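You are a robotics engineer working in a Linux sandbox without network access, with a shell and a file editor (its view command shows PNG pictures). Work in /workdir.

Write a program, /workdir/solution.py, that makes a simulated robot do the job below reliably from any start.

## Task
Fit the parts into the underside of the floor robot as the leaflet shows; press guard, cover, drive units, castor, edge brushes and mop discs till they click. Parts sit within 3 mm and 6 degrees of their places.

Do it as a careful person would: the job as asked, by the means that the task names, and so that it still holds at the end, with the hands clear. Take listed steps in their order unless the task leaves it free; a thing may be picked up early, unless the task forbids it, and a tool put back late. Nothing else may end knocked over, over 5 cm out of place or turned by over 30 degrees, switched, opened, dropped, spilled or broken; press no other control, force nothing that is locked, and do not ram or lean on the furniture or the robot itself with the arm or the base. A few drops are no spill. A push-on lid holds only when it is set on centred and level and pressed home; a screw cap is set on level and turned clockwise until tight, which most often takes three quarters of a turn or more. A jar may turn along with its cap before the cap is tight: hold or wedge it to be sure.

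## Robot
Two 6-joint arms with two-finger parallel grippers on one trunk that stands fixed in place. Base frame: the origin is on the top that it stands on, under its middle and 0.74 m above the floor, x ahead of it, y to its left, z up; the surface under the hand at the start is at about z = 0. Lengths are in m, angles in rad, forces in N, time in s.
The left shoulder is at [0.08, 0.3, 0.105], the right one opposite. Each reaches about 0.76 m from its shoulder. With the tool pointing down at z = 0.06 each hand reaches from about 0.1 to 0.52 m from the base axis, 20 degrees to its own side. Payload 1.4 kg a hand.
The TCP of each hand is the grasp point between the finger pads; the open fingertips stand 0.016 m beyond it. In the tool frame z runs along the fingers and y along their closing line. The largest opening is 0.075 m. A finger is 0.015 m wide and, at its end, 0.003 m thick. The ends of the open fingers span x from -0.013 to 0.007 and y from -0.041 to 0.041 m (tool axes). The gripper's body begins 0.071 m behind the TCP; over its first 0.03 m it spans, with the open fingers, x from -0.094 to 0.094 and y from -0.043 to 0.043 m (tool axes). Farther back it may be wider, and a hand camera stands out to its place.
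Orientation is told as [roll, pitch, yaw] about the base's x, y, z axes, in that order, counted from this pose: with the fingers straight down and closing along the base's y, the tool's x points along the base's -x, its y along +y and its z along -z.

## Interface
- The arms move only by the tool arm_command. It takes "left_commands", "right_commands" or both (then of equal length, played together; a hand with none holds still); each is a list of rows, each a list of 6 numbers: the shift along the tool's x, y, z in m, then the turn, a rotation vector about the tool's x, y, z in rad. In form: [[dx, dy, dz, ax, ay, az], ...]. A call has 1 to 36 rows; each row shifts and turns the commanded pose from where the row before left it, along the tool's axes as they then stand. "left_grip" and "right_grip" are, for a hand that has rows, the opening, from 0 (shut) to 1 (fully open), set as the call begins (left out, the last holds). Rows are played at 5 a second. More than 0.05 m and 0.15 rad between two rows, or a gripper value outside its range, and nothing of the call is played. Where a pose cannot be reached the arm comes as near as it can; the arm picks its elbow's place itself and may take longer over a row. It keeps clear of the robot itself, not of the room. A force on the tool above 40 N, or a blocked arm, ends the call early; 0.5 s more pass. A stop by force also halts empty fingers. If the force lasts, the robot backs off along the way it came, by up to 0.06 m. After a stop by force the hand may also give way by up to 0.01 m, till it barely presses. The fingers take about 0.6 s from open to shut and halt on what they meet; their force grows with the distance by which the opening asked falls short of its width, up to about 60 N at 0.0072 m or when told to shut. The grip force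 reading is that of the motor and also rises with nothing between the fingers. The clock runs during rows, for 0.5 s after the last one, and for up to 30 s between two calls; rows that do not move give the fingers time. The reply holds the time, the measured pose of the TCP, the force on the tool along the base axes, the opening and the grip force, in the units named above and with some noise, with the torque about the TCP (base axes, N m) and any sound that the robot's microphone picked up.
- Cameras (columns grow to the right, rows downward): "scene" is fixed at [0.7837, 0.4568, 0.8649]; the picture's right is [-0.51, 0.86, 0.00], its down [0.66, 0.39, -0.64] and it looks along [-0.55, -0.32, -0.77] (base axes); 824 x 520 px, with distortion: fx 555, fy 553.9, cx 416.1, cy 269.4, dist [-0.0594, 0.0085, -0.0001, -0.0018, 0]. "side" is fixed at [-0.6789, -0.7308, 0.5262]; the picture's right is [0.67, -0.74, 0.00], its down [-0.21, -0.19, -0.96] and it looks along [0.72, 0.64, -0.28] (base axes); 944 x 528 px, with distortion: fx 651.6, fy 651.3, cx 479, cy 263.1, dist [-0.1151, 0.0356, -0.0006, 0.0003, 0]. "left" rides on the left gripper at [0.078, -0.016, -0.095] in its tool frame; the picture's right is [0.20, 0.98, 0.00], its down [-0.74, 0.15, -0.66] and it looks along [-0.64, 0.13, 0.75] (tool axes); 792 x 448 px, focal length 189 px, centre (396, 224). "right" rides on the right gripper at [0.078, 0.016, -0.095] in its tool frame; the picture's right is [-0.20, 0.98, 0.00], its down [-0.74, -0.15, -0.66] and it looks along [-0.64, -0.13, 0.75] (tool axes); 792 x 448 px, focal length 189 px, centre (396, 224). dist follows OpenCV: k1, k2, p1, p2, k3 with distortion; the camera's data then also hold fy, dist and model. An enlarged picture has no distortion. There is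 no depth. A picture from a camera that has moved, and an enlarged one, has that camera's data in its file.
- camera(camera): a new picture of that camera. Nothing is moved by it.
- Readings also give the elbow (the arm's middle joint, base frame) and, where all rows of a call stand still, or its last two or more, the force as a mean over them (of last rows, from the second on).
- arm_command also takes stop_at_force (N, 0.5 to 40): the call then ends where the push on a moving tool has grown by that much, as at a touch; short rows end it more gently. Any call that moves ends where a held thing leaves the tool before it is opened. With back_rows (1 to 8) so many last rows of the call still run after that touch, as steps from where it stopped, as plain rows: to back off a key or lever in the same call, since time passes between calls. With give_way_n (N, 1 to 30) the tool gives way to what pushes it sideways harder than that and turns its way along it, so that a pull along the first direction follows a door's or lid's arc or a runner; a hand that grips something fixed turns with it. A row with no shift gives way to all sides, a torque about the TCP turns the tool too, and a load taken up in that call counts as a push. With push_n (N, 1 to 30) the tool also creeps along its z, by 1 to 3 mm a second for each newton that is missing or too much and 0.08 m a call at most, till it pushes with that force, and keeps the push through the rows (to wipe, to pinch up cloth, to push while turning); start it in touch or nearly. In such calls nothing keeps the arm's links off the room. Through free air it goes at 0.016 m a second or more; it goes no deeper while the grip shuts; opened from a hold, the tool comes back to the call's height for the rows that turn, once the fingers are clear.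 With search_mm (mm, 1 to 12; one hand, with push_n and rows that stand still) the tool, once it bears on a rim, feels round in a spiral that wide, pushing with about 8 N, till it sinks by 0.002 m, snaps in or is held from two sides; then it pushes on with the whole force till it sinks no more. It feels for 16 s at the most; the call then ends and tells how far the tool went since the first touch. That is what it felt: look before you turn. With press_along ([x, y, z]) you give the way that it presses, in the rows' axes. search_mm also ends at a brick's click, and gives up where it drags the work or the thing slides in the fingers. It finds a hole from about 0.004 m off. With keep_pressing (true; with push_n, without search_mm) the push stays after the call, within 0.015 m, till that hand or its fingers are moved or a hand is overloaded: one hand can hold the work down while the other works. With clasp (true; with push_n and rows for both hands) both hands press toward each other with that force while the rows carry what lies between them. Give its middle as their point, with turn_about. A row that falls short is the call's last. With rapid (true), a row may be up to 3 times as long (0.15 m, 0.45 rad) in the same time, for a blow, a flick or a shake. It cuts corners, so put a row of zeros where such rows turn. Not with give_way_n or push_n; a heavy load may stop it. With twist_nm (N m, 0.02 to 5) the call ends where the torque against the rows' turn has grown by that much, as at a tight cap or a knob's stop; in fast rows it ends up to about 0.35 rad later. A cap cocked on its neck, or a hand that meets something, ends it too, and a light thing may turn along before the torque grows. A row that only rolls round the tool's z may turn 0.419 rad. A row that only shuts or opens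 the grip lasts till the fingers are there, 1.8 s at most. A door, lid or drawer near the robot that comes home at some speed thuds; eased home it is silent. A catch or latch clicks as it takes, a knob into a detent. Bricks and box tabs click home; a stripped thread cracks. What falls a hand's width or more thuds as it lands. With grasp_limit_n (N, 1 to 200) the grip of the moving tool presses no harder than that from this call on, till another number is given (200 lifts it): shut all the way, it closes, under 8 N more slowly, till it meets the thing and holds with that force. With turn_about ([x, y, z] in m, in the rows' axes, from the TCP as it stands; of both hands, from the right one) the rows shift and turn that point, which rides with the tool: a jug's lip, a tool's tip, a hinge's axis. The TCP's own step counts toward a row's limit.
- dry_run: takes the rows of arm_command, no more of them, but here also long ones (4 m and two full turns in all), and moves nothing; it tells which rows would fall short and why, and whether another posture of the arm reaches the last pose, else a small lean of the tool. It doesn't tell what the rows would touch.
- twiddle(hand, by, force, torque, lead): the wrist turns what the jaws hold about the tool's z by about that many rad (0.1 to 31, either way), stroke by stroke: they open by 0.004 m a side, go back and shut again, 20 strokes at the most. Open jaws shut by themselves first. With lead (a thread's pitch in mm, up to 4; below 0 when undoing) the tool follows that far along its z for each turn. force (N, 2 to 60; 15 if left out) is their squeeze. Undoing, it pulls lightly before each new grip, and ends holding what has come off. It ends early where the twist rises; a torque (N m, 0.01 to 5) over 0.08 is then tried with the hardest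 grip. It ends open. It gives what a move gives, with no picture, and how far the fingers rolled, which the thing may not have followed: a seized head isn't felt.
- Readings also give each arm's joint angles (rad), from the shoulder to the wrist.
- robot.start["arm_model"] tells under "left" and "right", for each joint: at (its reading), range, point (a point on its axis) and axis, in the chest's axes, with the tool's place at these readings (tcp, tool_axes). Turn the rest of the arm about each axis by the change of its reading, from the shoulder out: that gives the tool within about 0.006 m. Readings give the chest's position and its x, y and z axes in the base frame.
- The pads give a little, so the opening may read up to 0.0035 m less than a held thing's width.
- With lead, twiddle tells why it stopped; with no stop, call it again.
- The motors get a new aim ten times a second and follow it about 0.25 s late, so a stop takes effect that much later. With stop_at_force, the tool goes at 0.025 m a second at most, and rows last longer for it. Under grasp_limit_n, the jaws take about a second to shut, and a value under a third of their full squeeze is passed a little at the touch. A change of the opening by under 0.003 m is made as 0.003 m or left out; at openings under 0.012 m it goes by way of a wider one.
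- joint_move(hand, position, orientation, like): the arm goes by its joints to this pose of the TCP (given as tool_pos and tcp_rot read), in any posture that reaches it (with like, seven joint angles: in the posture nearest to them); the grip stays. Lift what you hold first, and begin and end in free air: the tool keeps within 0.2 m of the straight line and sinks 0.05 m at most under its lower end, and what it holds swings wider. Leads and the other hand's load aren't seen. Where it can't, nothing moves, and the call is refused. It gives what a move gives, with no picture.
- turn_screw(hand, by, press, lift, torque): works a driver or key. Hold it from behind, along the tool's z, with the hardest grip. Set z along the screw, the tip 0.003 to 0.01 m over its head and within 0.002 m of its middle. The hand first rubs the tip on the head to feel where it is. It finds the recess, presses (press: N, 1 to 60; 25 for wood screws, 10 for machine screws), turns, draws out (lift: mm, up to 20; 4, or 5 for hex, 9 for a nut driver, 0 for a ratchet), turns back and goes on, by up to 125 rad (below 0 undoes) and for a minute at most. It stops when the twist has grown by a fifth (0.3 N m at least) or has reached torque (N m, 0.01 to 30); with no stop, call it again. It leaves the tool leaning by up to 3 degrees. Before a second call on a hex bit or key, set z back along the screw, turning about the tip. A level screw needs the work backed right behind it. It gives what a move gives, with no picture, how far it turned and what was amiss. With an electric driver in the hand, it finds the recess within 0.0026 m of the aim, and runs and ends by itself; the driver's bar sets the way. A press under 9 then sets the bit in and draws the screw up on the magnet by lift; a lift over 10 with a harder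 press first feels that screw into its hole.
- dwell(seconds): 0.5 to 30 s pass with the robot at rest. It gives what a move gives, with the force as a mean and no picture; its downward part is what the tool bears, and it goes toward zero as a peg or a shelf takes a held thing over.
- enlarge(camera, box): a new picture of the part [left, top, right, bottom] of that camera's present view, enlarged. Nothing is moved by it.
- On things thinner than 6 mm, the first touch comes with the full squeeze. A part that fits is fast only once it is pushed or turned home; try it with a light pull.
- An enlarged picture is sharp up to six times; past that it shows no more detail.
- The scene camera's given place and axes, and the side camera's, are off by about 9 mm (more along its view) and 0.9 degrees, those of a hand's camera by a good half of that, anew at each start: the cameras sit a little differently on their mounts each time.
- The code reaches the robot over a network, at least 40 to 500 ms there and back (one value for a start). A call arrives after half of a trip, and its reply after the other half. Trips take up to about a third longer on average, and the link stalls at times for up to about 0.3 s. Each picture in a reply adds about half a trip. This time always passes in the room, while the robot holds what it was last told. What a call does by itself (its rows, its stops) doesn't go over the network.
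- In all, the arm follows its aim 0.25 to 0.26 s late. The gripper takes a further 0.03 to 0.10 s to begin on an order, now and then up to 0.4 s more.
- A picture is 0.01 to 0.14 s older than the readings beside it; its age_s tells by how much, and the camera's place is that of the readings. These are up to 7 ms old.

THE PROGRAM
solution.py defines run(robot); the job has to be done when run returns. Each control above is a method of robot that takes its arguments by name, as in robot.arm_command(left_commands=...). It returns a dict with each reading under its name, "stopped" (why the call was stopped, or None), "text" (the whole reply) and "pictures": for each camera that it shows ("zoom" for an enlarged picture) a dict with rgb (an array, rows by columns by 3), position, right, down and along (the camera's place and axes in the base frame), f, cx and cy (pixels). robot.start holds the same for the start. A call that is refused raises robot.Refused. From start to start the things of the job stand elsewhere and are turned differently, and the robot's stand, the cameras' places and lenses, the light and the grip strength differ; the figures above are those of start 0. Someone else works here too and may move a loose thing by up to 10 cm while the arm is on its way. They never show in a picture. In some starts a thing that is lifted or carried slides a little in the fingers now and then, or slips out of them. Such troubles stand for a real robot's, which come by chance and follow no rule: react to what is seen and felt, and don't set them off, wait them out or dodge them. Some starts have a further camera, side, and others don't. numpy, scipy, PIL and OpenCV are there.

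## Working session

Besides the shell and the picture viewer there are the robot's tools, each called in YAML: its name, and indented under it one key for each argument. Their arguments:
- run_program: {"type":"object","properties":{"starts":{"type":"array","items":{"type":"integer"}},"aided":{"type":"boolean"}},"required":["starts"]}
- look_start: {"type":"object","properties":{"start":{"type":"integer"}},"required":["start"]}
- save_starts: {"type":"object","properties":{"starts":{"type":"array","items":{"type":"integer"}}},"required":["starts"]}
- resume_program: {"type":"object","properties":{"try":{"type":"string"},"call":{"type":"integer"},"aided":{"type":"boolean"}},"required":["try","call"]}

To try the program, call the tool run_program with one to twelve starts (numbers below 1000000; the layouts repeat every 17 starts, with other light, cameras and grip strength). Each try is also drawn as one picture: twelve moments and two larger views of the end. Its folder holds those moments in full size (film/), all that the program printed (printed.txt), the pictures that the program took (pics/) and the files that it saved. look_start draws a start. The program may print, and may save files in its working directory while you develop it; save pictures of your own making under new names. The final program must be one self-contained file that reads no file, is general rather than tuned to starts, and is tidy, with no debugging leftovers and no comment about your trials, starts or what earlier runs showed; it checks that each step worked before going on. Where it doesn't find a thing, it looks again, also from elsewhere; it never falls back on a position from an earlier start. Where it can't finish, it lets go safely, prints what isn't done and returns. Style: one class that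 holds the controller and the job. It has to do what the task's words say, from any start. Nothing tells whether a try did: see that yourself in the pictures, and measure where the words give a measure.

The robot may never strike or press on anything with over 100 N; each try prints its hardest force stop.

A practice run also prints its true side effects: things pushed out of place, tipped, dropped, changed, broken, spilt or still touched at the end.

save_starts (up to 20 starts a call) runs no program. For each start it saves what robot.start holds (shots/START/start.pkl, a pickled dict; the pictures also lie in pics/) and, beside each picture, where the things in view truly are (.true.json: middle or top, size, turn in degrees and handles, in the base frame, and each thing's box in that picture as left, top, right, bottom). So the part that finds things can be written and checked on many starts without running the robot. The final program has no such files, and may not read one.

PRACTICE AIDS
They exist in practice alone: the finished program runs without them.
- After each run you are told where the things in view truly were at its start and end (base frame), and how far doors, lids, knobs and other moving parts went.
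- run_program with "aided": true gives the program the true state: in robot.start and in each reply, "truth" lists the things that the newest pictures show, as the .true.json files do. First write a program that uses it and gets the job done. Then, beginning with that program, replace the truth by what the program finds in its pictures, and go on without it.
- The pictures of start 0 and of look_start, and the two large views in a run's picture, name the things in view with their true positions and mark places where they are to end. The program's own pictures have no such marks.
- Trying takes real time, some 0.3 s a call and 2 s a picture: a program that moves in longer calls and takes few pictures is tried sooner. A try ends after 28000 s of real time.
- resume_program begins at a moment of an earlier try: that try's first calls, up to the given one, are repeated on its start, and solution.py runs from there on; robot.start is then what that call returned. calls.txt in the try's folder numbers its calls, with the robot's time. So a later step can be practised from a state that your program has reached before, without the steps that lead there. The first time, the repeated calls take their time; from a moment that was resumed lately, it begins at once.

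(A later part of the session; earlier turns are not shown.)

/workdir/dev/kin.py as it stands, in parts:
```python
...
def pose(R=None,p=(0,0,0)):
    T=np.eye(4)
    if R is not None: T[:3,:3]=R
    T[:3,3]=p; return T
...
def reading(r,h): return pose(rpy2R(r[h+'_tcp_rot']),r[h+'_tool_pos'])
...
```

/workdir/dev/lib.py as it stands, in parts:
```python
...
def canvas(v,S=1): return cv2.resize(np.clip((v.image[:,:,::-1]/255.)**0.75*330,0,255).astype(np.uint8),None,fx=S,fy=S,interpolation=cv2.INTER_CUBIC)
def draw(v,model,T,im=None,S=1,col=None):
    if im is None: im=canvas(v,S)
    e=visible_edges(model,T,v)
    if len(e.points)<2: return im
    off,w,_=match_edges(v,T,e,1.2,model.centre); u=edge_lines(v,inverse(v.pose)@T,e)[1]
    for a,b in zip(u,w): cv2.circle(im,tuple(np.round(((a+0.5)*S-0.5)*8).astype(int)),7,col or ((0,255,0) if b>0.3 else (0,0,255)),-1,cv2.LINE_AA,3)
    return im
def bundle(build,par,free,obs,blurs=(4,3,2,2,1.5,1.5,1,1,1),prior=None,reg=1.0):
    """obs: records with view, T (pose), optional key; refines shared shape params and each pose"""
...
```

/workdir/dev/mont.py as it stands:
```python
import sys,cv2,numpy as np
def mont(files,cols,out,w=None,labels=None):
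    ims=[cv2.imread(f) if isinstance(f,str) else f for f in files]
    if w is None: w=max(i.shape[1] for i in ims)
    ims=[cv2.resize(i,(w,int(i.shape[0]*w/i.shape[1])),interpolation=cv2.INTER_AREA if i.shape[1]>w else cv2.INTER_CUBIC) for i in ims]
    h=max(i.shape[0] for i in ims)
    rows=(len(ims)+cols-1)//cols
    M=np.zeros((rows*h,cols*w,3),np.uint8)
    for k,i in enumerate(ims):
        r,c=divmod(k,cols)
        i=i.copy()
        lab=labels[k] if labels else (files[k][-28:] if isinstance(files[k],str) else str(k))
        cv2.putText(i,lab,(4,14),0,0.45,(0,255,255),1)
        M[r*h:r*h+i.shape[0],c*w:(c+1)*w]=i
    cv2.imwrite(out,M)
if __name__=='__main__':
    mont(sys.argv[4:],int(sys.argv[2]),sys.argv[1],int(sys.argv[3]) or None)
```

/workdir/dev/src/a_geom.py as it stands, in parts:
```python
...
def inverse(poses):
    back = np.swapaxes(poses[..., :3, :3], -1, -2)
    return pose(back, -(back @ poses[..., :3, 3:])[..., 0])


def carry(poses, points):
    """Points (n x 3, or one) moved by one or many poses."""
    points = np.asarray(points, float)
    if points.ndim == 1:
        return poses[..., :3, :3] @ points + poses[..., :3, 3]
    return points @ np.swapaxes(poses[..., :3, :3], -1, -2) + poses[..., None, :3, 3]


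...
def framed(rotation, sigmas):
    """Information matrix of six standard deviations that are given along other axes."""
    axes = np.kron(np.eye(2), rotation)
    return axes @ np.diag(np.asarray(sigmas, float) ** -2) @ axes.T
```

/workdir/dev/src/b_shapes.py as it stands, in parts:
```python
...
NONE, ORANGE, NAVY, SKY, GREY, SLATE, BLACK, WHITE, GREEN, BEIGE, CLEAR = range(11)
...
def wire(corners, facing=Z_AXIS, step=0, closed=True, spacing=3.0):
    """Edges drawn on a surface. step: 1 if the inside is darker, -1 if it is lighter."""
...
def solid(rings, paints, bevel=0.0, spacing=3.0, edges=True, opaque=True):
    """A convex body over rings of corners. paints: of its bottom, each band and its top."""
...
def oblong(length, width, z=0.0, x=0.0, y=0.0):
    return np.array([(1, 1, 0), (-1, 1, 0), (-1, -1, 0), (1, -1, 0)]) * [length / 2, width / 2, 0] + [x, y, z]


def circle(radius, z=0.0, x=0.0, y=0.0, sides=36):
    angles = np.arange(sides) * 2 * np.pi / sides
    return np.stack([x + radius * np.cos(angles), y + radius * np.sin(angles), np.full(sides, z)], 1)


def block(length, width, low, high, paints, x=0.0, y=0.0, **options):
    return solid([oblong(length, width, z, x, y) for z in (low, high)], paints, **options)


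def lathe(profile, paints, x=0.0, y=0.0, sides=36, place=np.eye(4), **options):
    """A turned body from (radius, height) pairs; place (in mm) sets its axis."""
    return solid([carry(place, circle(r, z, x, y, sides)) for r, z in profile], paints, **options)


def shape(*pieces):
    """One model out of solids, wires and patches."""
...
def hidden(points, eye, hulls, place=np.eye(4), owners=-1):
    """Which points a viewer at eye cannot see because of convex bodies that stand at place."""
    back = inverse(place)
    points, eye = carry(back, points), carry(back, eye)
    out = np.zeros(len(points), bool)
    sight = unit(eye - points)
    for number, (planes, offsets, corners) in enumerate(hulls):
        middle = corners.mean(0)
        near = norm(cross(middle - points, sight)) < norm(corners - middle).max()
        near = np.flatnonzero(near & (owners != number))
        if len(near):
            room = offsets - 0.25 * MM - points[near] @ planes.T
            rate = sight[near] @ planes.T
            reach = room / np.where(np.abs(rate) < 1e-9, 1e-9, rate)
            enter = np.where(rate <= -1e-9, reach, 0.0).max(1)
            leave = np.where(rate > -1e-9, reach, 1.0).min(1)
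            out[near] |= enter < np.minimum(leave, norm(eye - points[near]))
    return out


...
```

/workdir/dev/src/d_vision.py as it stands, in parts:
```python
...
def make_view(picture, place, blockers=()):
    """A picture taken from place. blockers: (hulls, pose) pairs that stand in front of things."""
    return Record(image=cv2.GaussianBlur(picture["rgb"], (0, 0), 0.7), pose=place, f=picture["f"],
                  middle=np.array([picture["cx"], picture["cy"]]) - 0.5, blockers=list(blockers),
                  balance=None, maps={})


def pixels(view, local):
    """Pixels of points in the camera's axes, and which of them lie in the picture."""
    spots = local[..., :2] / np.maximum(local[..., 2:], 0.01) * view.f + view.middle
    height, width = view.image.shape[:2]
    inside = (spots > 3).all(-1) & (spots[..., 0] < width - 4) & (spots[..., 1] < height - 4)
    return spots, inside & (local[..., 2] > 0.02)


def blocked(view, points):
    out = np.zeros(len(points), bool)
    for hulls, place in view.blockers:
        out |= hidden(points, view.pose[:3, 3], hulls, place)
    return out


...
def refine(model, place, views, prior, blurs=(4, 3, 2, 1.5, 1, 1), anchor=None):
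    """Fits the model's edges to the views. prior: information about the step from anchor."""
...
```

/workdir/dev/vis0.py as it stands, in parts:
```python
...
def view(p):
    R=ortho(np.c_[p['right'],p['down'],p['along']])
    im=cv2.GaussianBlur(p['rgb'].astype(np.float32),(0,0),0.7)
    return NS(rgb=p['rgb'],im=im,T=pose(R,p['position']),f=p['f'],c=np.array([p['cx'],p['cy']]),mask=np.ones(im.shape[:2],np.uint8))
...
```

View /workdir/tmp/m1.png

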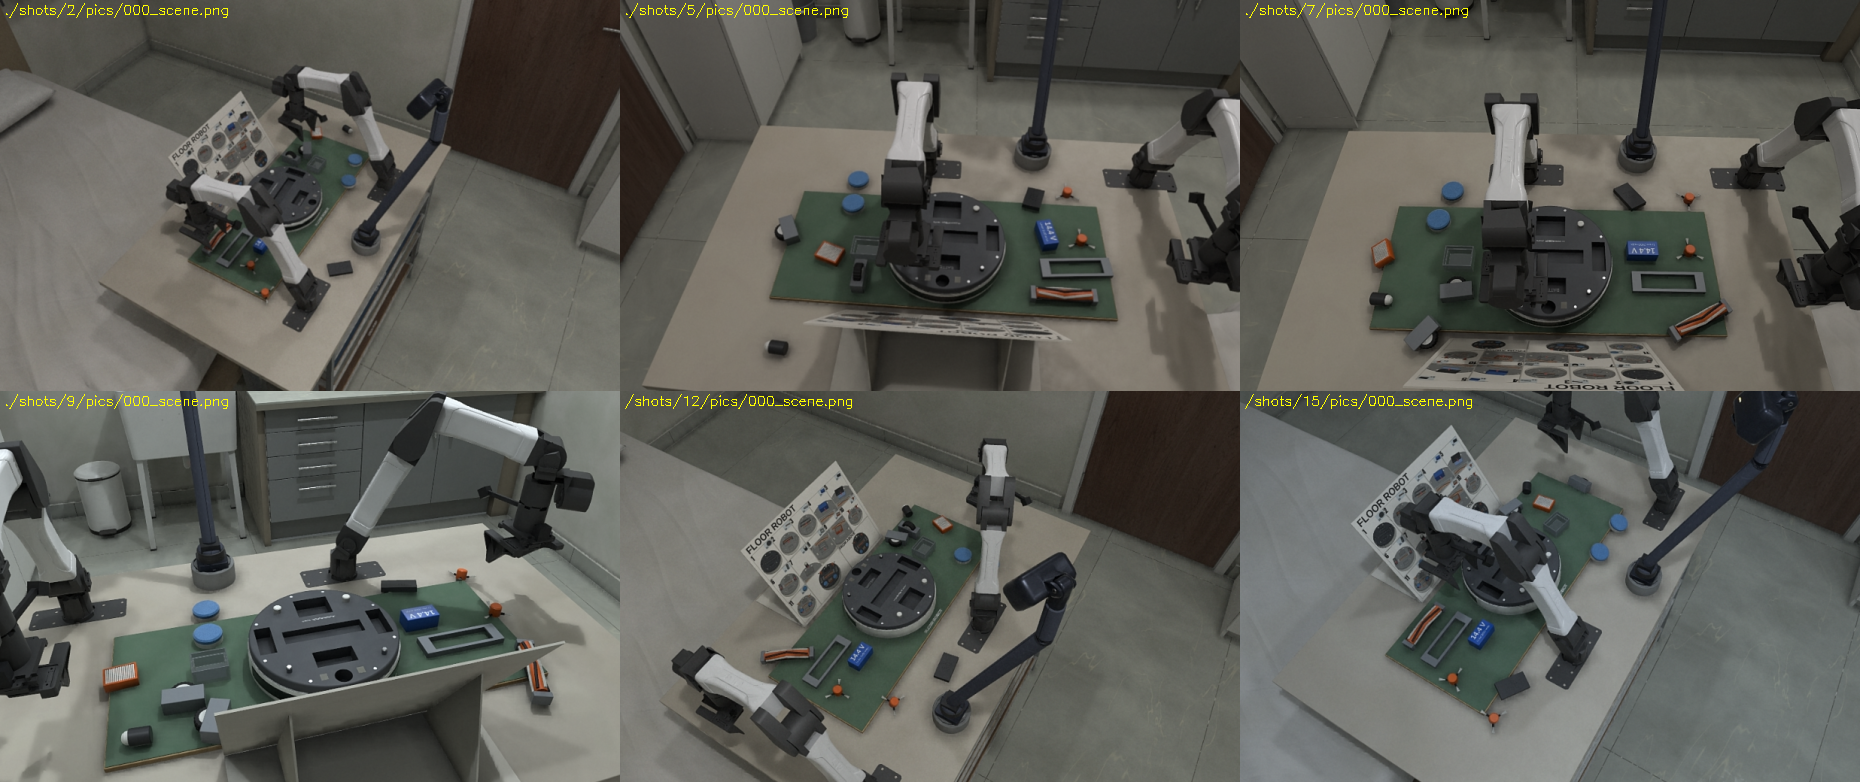

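```bash
cd /workdir/dev; cat > t.py <<'E'
from lib import *
B=pickle.load(open('../tmp/ba.pkl','rb'))
Z=[d['zoom'] for r in ('005_start0','005_start2') for d in pickle.load(open(f'../runs/{r}/data.pkl','rb'))['data']]
O=[(z,b['M']) for z,b in zip(Z,B) if b['q']>0.65]
pickle.dump(O,open('../tmp/robot_obs.pkl','wb'))
for i,(z,M) in enumerate(O): print(i,np.round(inverse(M)[:3,3]*1e3).astype(int),round(z['f']),end='; ')
mont([canvas(make_view(O[i][0],np.eye(4)),1.2) for i in (0,5,len(O)-8,len(O)-2)],2,'../tmp/m1.png')
E
python3 t.py
```

```text
0 [-109 -207  177] 340; 1 [-228  -53  205] 340; 2 [-130  -50  202] 340; 3 [185  33 186] 340; 4 [ 156 -275  182] 340; 5 [ -15 -314  209] 340; 6 [ 114 -201  148] 340; 7 [-118 -253  125] 340; 8 [ 72 -57 201] 340; 9 [-138  -37  162] 340; 10 [-223  -29  211] 340; 11 [-125 -182  163] 340; 12 [ -88 -151  169] 340; 13 [  62 -221  192] 340; 14 [ -46 -113  215] 340; 15 [  25 -161  153] 340; 16 [ 137 -270  114] 340; 17 [-193 -134  214] 340; 18 [136 -30 166] 340; 19 [163 -19 173] 340; 20 [146 -88 143] 340; 21 [ -72 -153  160] 340; 22 [-257 -285  151] 340; 23 [-225 -199  138] 340; 24 [177 -94 203] 340; 25 [ 186 -181  172] 340; 26 [-176  -47  126] 340; 27 [102 -35 234] 340; 28 [-110  -32  230] 340; 29 [-166   34  207] 340; 30 [ 124 -254  180] 340; 31 [ -34 -191  167] 340; 32 [-185 -205  143] 340; 33 [ 120 -305  105] 340; 34 [ -26 -165  178] 340; 35 [ -46 -166  180] 340; 36 [-175 -151  205] 340; 37 [ 141 -206  227] 340; 38 [-146   -6  189] 340; 39 [197 -91 156] 340; 40 [259 119 144] 340; 41 [130 213 212] 340; 42 [227  17 202] 340; 43 [137 230 180] 340; 44 [130  21 204] 340; 45 [-115  271  160] 340; 46 [206  44 169] 340; 47 [ 58 296 208] 340; 48 [146 235 126] 340; 49 [217  -2 210] 340; 50 [145 154 160] 340; 51 [277 -31 189] 340; 52 [-28 214 200] 340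; 53 [ 70  95 220] 340; 54 [  3 154 142] 340; 55 [204 107 216] 340; 56 [ 89 133 156] 340; 57 [115  31 192] 340; 58 [271 254 147] 340; 59 [243 166 142] 340; 60 [-165  234  154] 340; 61 [-132  208  145] 340; 62 [-26 270 178] 340; 63 [ 18 124 192] 340; 64 [ 59 249 179] 340; 65 [-147  284  184] 340; 66 [-60 280 130] 340; 67 [ 80 139 183] 340; 68 [-11 146 206] 340; 69 [-254  143  181] 340; 70 [ -7 186 213] 340; 71 [-157  127  151] 340; 72 [-165  175  159] 340; 73 [-153   93  210] 340; 74 [-141  124  179] 340; 75 [ 29 172 124] 340; 76 [ -7 238 198] 340; 77 [-141   95  196] 340; 
```

View /workdir/tmp/m1.png

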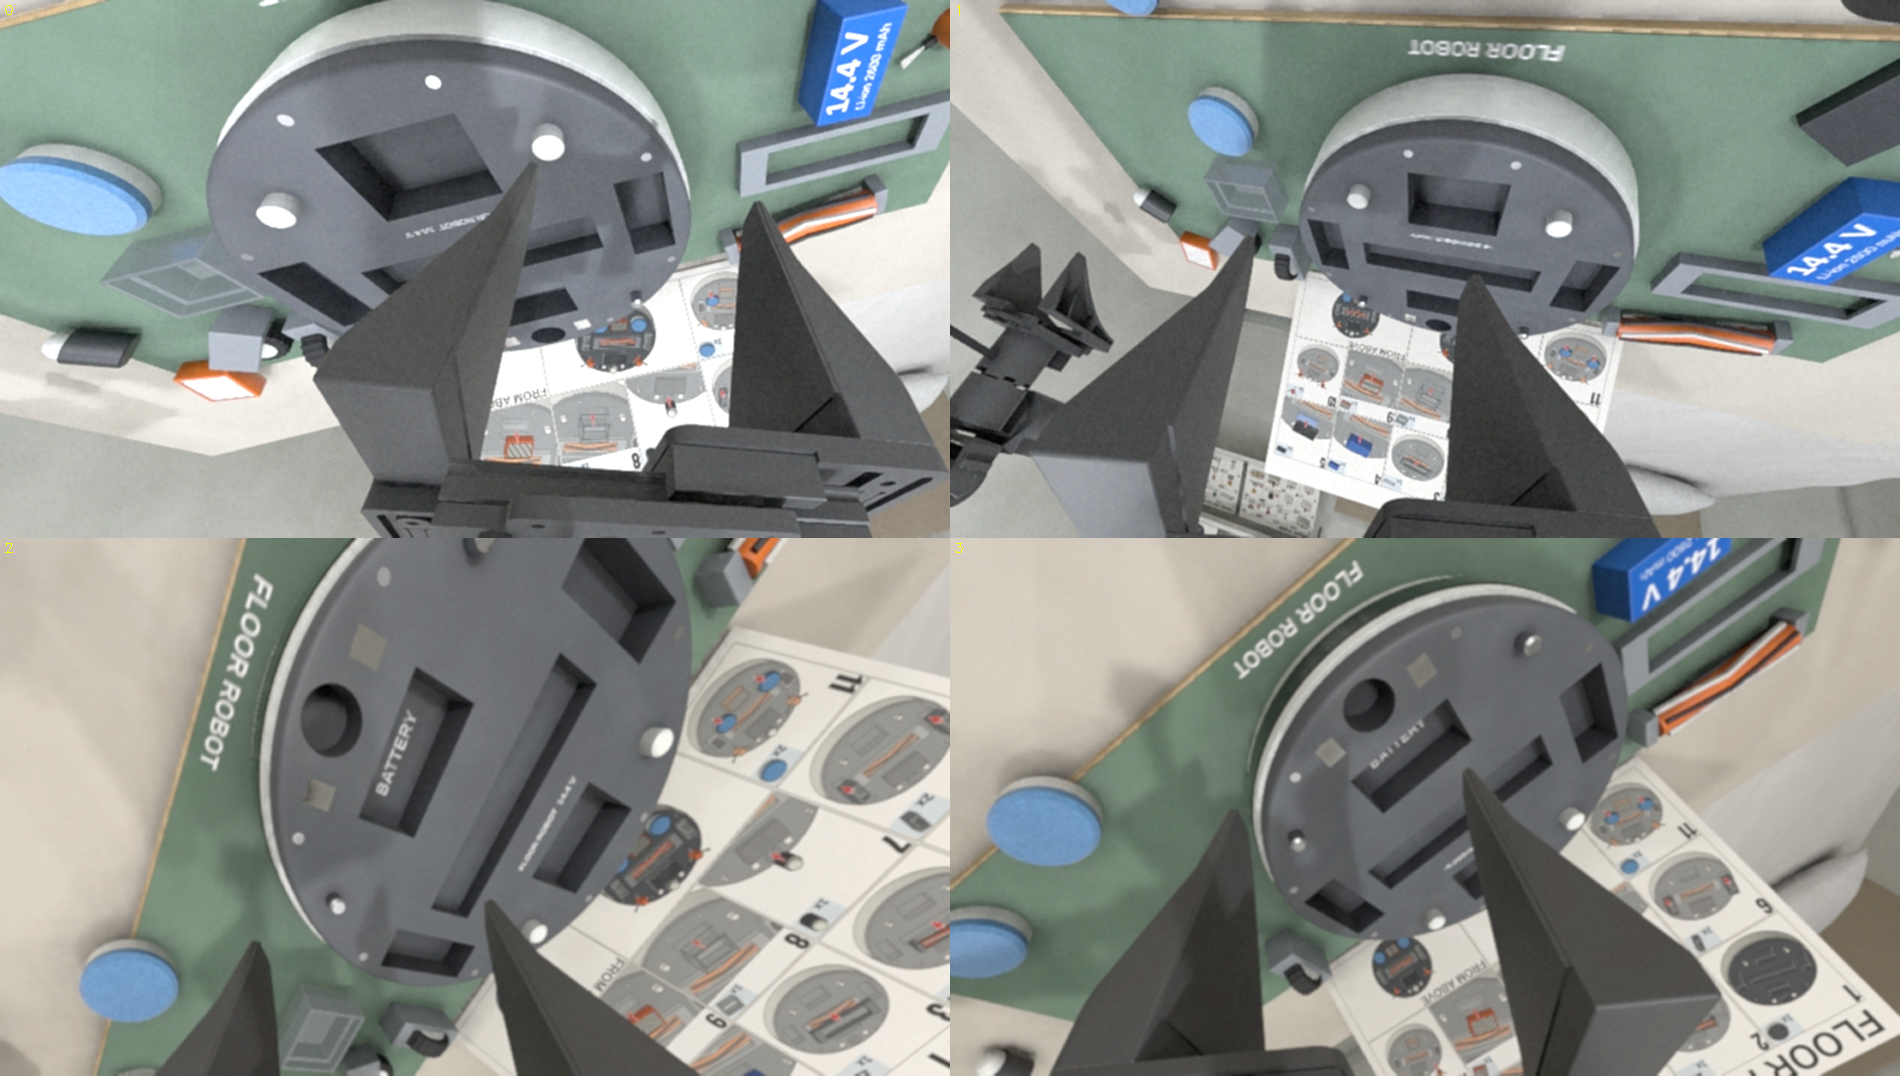

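```bash
cd /workdir/dev; cat > ba_robot2.py <<'E'
from lib import *
import kin
O=pickle.load(open('../tmp/robot_obs.pkl','rb'))
B=[b for b in pickle.load(open('../tmp/ba.pkl','rb')) if b['q']>0.65]
def hand(o):
    L=[]
    for s in (1,-1):
        ring=lambda z,back,t:oblong(6.5-back,t+2.5,z,(6.5+back)/2,s*(o/2+t/2))
        L+=[solid([ring(-12,-30,8.5),ring(17.5,-5,2.5)],BLACK),solid([ring(-100,-75,27),ring(-48,-64,27),ring(-12,-30,8.5)],BLACK)]
    return shape(*L,block(100,130,-110,-60,BLACK,x=-44))
S=0.978
par=dict(rd=130*S,dr=2.85*S,cy=118.74*S,cr=15.06*S,by=69.58*S,bx=36.64*S,bh=19.26*S,ry=-2.04*S,rx=76.12*S,rh=17.26*S,dx=110.54*S,dy=-4.09*S,dw=15.18*S,dh=36.64*S,uy=-81.87*S,ux=34.23*S,uh=27.09*S,px=32.76*S,py=113.58*S,pw=6.23*S,ph=7.24*S,
  mx=70.67*S,my=-83.92*S,mr=7.6,mz=10,ex=86*S,ey=84.91*S,er=3.6,ez=11,R=137,Rz=6,R2=140,z2=8,z3=40,ct=1)
def robot(p):
    L=[wire(circle(p.dr,0.1,s*p.rd*np.cos(a),p.rd*np.sin(a),10),step=-1) for a in np.radians([64,22,-25,-75]) for s in (1,-1)]
    L+=[wire(circle(p.cr,0,0,p.cy),step=1),wire(oblong(2*p.bx,2*p.bh,0,0,p.by),step=1),wire(oblong(2*p.rx,2*p.rh,0,0,p.ry),step=1),wire(oblong(2*p.ux,2*p.uh,0,0,p.uy),step=1)]
    for s in (1,-1):
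        L+=[wire(oblong(2*p.dw,2*p.dh,0,s*p.dx,p.dy),step=1),wire(oblong(2*p.pw,2*p.ph,0.1,s*p.px,p.py),step=-1),lathe([(p.mr,0),(p.mr,p.mz)],WHITE,s*p.mx,p.my,16),lathe([(p.er,0),(p.er,p.ez)],NONE,s*p.ex,p.ey,10)]
    return shape(*L)
if __name__=='__main__':
    H=hand(75); obs=[]
    for (z,M),b in zip(O,B):
        M=M.copy(); M[:3,3]*=S; cam=inverse(M); tool=cam@inverse(inverse(kin.reading(b['r'],b['h']))@b['T'])
        obs.append(Record(view=make_view(z,cam,[(H.hulls,tool)]),T=np.eye(4),tool=tool))
    par=bundle(robot,par,['mr','mz','er','ez','mx','my','ex','ey'],obs[::3],(2,1.5,1,1))
    m=robot(Record(**par))
    for o in obs: o.T=refine(m,o.T,[o.view],framed(np.eye(3),[.01]*3+[.1]*3),(2,1,1)).pose
    # carve: edge energy in the (r,z) half plane
    r,z=np.meshgrid(np.arange(128,146,.1),np.arange(3,-64,-.1)); acc=np.zeros((2,)+r.shape); cnt=np.zeros((2,)+r.shape)
    for o in obs[::2]:
        v=o.view; eye=carry(inverse(o.T),v.pose[:3,3]); g=v.image.astype(np.float32).sum(2); G=np.hypot(cv2.Sobel(g,-1,1,0),cv2.Sobel(g,-1,0,1))/(g+60)
        for a in np.radians(np.arange(0,360,20)):
            d=np.array([np.cos(a),np.sin(a),0]); k=int(d[1]>0)
            P=(r[...,None]*d+z[...,None]*Z_AXIS).reshape(-1,3)*MM; c=carry(o.T,d*.14)[None]
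            if blocked(v,c)[0]: continue
            u,ok=pixels(v,carry(inverse(v.pose)@o.T,P)); val=cv2.remap(G,u.reshape(*r.shape,2).astype(np.float32),None,1); ok=ok.reshape(r.shape)
            if (eye-d*.14)@d<0.01: ok=ok&(z>-3)
            acc[k]+=np.minimum(val,1)*ok; cnt[k]+=ok
    ims=[cv2.cvtColor(np.clip(a/(c+1)*300,0,255).astype(np.uint8),cv2.COLOR_GRAY2BGR) for a,c in zip(acc,cnt)]
    for im in ims: im[30::100,::4]=(0,255,0); im[::4,20::50]=(0,255,0)
    o=obs[0]; im=draw(o.view,m,o.T); yy,xx=np.mgrid[0:448:6,0:792:6]; P=carry(o.view.pose,np.c_[(np.c_[xx.ravel(),yy.ravel()]-o.view.middle)/o.view.f,np.ones(xx.size)]); k=blocked(o.view,P); im[yy.ravel()[k],xx.ravel()[k]]=(255,0,255)
    cv2.imwrite('../tmp/m1.png',np.hstack(ims+[cv2.resize(im,(1184,len(ims[0])))]))
    # pocket depth
    for name,(x,y,hx,hy) in dict(b=(0,par['by'],par['bx'],par['bh']),r=(0,par['ry'],par['rx'],par['rh']),u=(0,par['uy'],par['ux'],par['uh']),d=(par['dx'],par['dy'],par['dw'],par['dh'])).items():
        Zs=np.arange(8,40,.25); acc=np.zeros(len(Zs)); cnt=acc*0
        for o in obs:
            v=o.view; eye=carry(inverse(o.T),v.pose[:3,3]); g=v.image.astype(np.float32).sum(2); G=np.hypot(cv2.Sobel(g,-1,1,0),cv2.Sobel(g,-1,0,1))/(g+60)
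            P=wire(oblong(2*hx,2*hy,0,x,y))['points'][None]-Zs[:,None,None]*MM*Z_AXIS; c=P+(eye-P)*(-P[...,2:]/(eye[2]-P[...,2:]))
            ok=(abs(c[...,0]-x*MM)<(hx-2)*MM)&(abs(c[...,1]-y*MM)<(hy-2)*MM)&~blocked(v,carry(o.T,P[40]))[None]
            u,k=pixels(v,carry(inverse(v.pose)@o.T,P.reshape(-1,3))); ok&=k.reshape(ok.shape)
            acc+=(np.minimum(cv2.remap(G,u.reshape(*ok.shape,2).astype(np.float32),None,1),.5)*ok).sum(1); cnt+=ok.sum(1)
        print(name,Zs[(acc/(cnt+20)).argmax()])
    pickle.dump([(o.view.pose,o.T,o.tool) for o in obs],open('../tmp/robot_fit.pkl','wb'))
E
time python3 ba_robot2.py
```

```text
{'mr': 7.63, 'mz': 9.6, 'er': 4.24, 'ez': 11.0, 'mx': 69.1, 'my': -82.07, 'ex': 84.12, 'ey': 82.92} q [0.86 0.85 0.86 0.87 0.84 0.87 0.84 0.84 0.87 0.87 0.86 0.83 0.87 0.85 0.82 0.85 0.8  0.8  0.8  0.87 0.82 0.84 0.78 0.82 0.82 0.75] rms 0.43
b 24.0
r 14.25
u 23.75
d 24.0
real	0m18.966s
user	0m29.159s
sys	0m0.469s
```

View /workdir/tmp/m1.png

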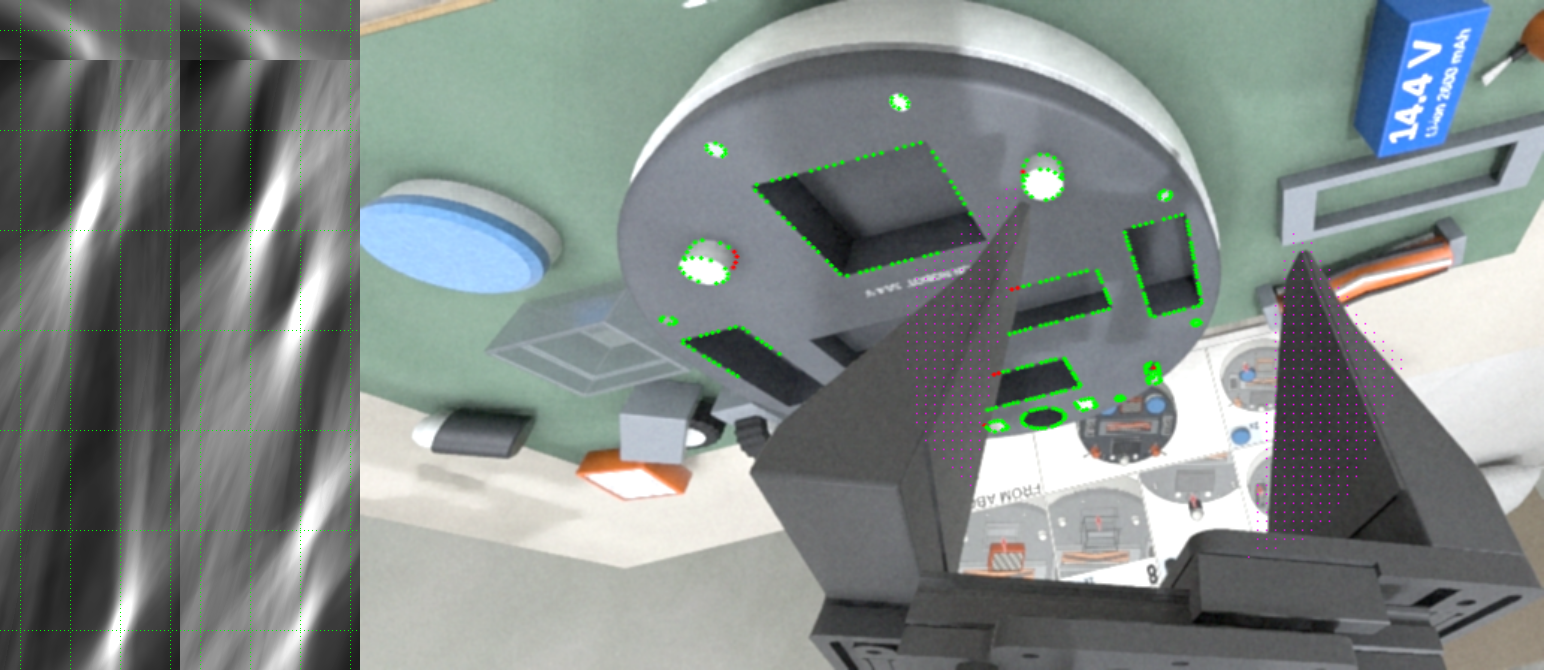

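```bash
cd /workdir/dev
sed -i 's/leave = np.where(rate > -1e-9, reach, 1.0).min(1)/leave = np.where(rate > -1e-9, reach, np.inf).min(1)/' src/b_shapes.py
cat > t.py <<'E'
from ba_robot2 import *
import ba_robot2
F=pickle.load(open('../tmp/robot_fit.pkl','rb')); H=hand(75)
obs=[Record(view=make_view(z,cam,[(H.hulls,tool)]),T=T) for (z,M),(cam,T,tool) in zip(O,F)][::2]
par.update({'mr': 7.63, 'mz': 9.6, 'er': 4.24, 'ez': 11.0, 'mx': 69.1, 'my': -82.07, 'ex': 84.12, 'ey': 82.92},R=135.5,R1=137,c=2,Rz=18)
_shape=shape
def rb(p):
    ba_robot2.shape=lambda *L:_shape(*L,lathe([(p.R1,-p.Rz),(p.R1,-p.c),(p.R,-0.05)],[WHITE,SLATE,SLATE,SLATE],sides=96,spacing=9))
    return robot(p)
par=bundle(rb,par,[k for k in par if k not in ('rd','R2','z2','z3','ct')],obs,(2,1.5,1,1,1))
m=rb(Record(**par)); mont([draw(o.view,m,o.T) for o in (obs[1],obs[30])],2,'../tmp/m1.png')
E
time python3 t.py
```

```text
{'dr': 2.92, 'cy': 116.1, 'cr': 14.79, 'by': 68.05, 'bx': 35.83, 'bh': 18.85, 'ry': -2.03, 'rx': 74.42, 'rh': 16.89, 'dx': 108.08, 'dy': -4.03, 'dw': 14.84, 'dh': 35.83, 'uy': -80.1, 'ux': 33.47, 'uh': 26.5, 'px': 32.01, 'py': 111.07, 'pw': 6.09, 'ph': 7.07, 'mx': 69.07, 'my': -82.1, 'mr': 7.62, 'mz': 9.67, 'ex': 84.06, 'ey': 83.06, 'er': 5.09, 'ez': 9.31, 'R': 135.87, 'Rz': 18.79, 'R1': 136.55, 'c': 1.04} q [0.83 0.87 0.86 0.84 0.86 0.85 0.85 0.85 0.83 0.85 0.86 0.85 0.86 0.85 0.86 0.83 0.85 0.87 0.86 0.88 0.83 0.82 0.86 0.82 0.78 0.81 0.79 0.81 0.85 0.81 0.82 0.83 0.84 0.79 0.85 0.85 0.82 0.84 0.84] rms 0.47
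real	0m7.818s
user	0m6.971s
sys	0m1.021s
```

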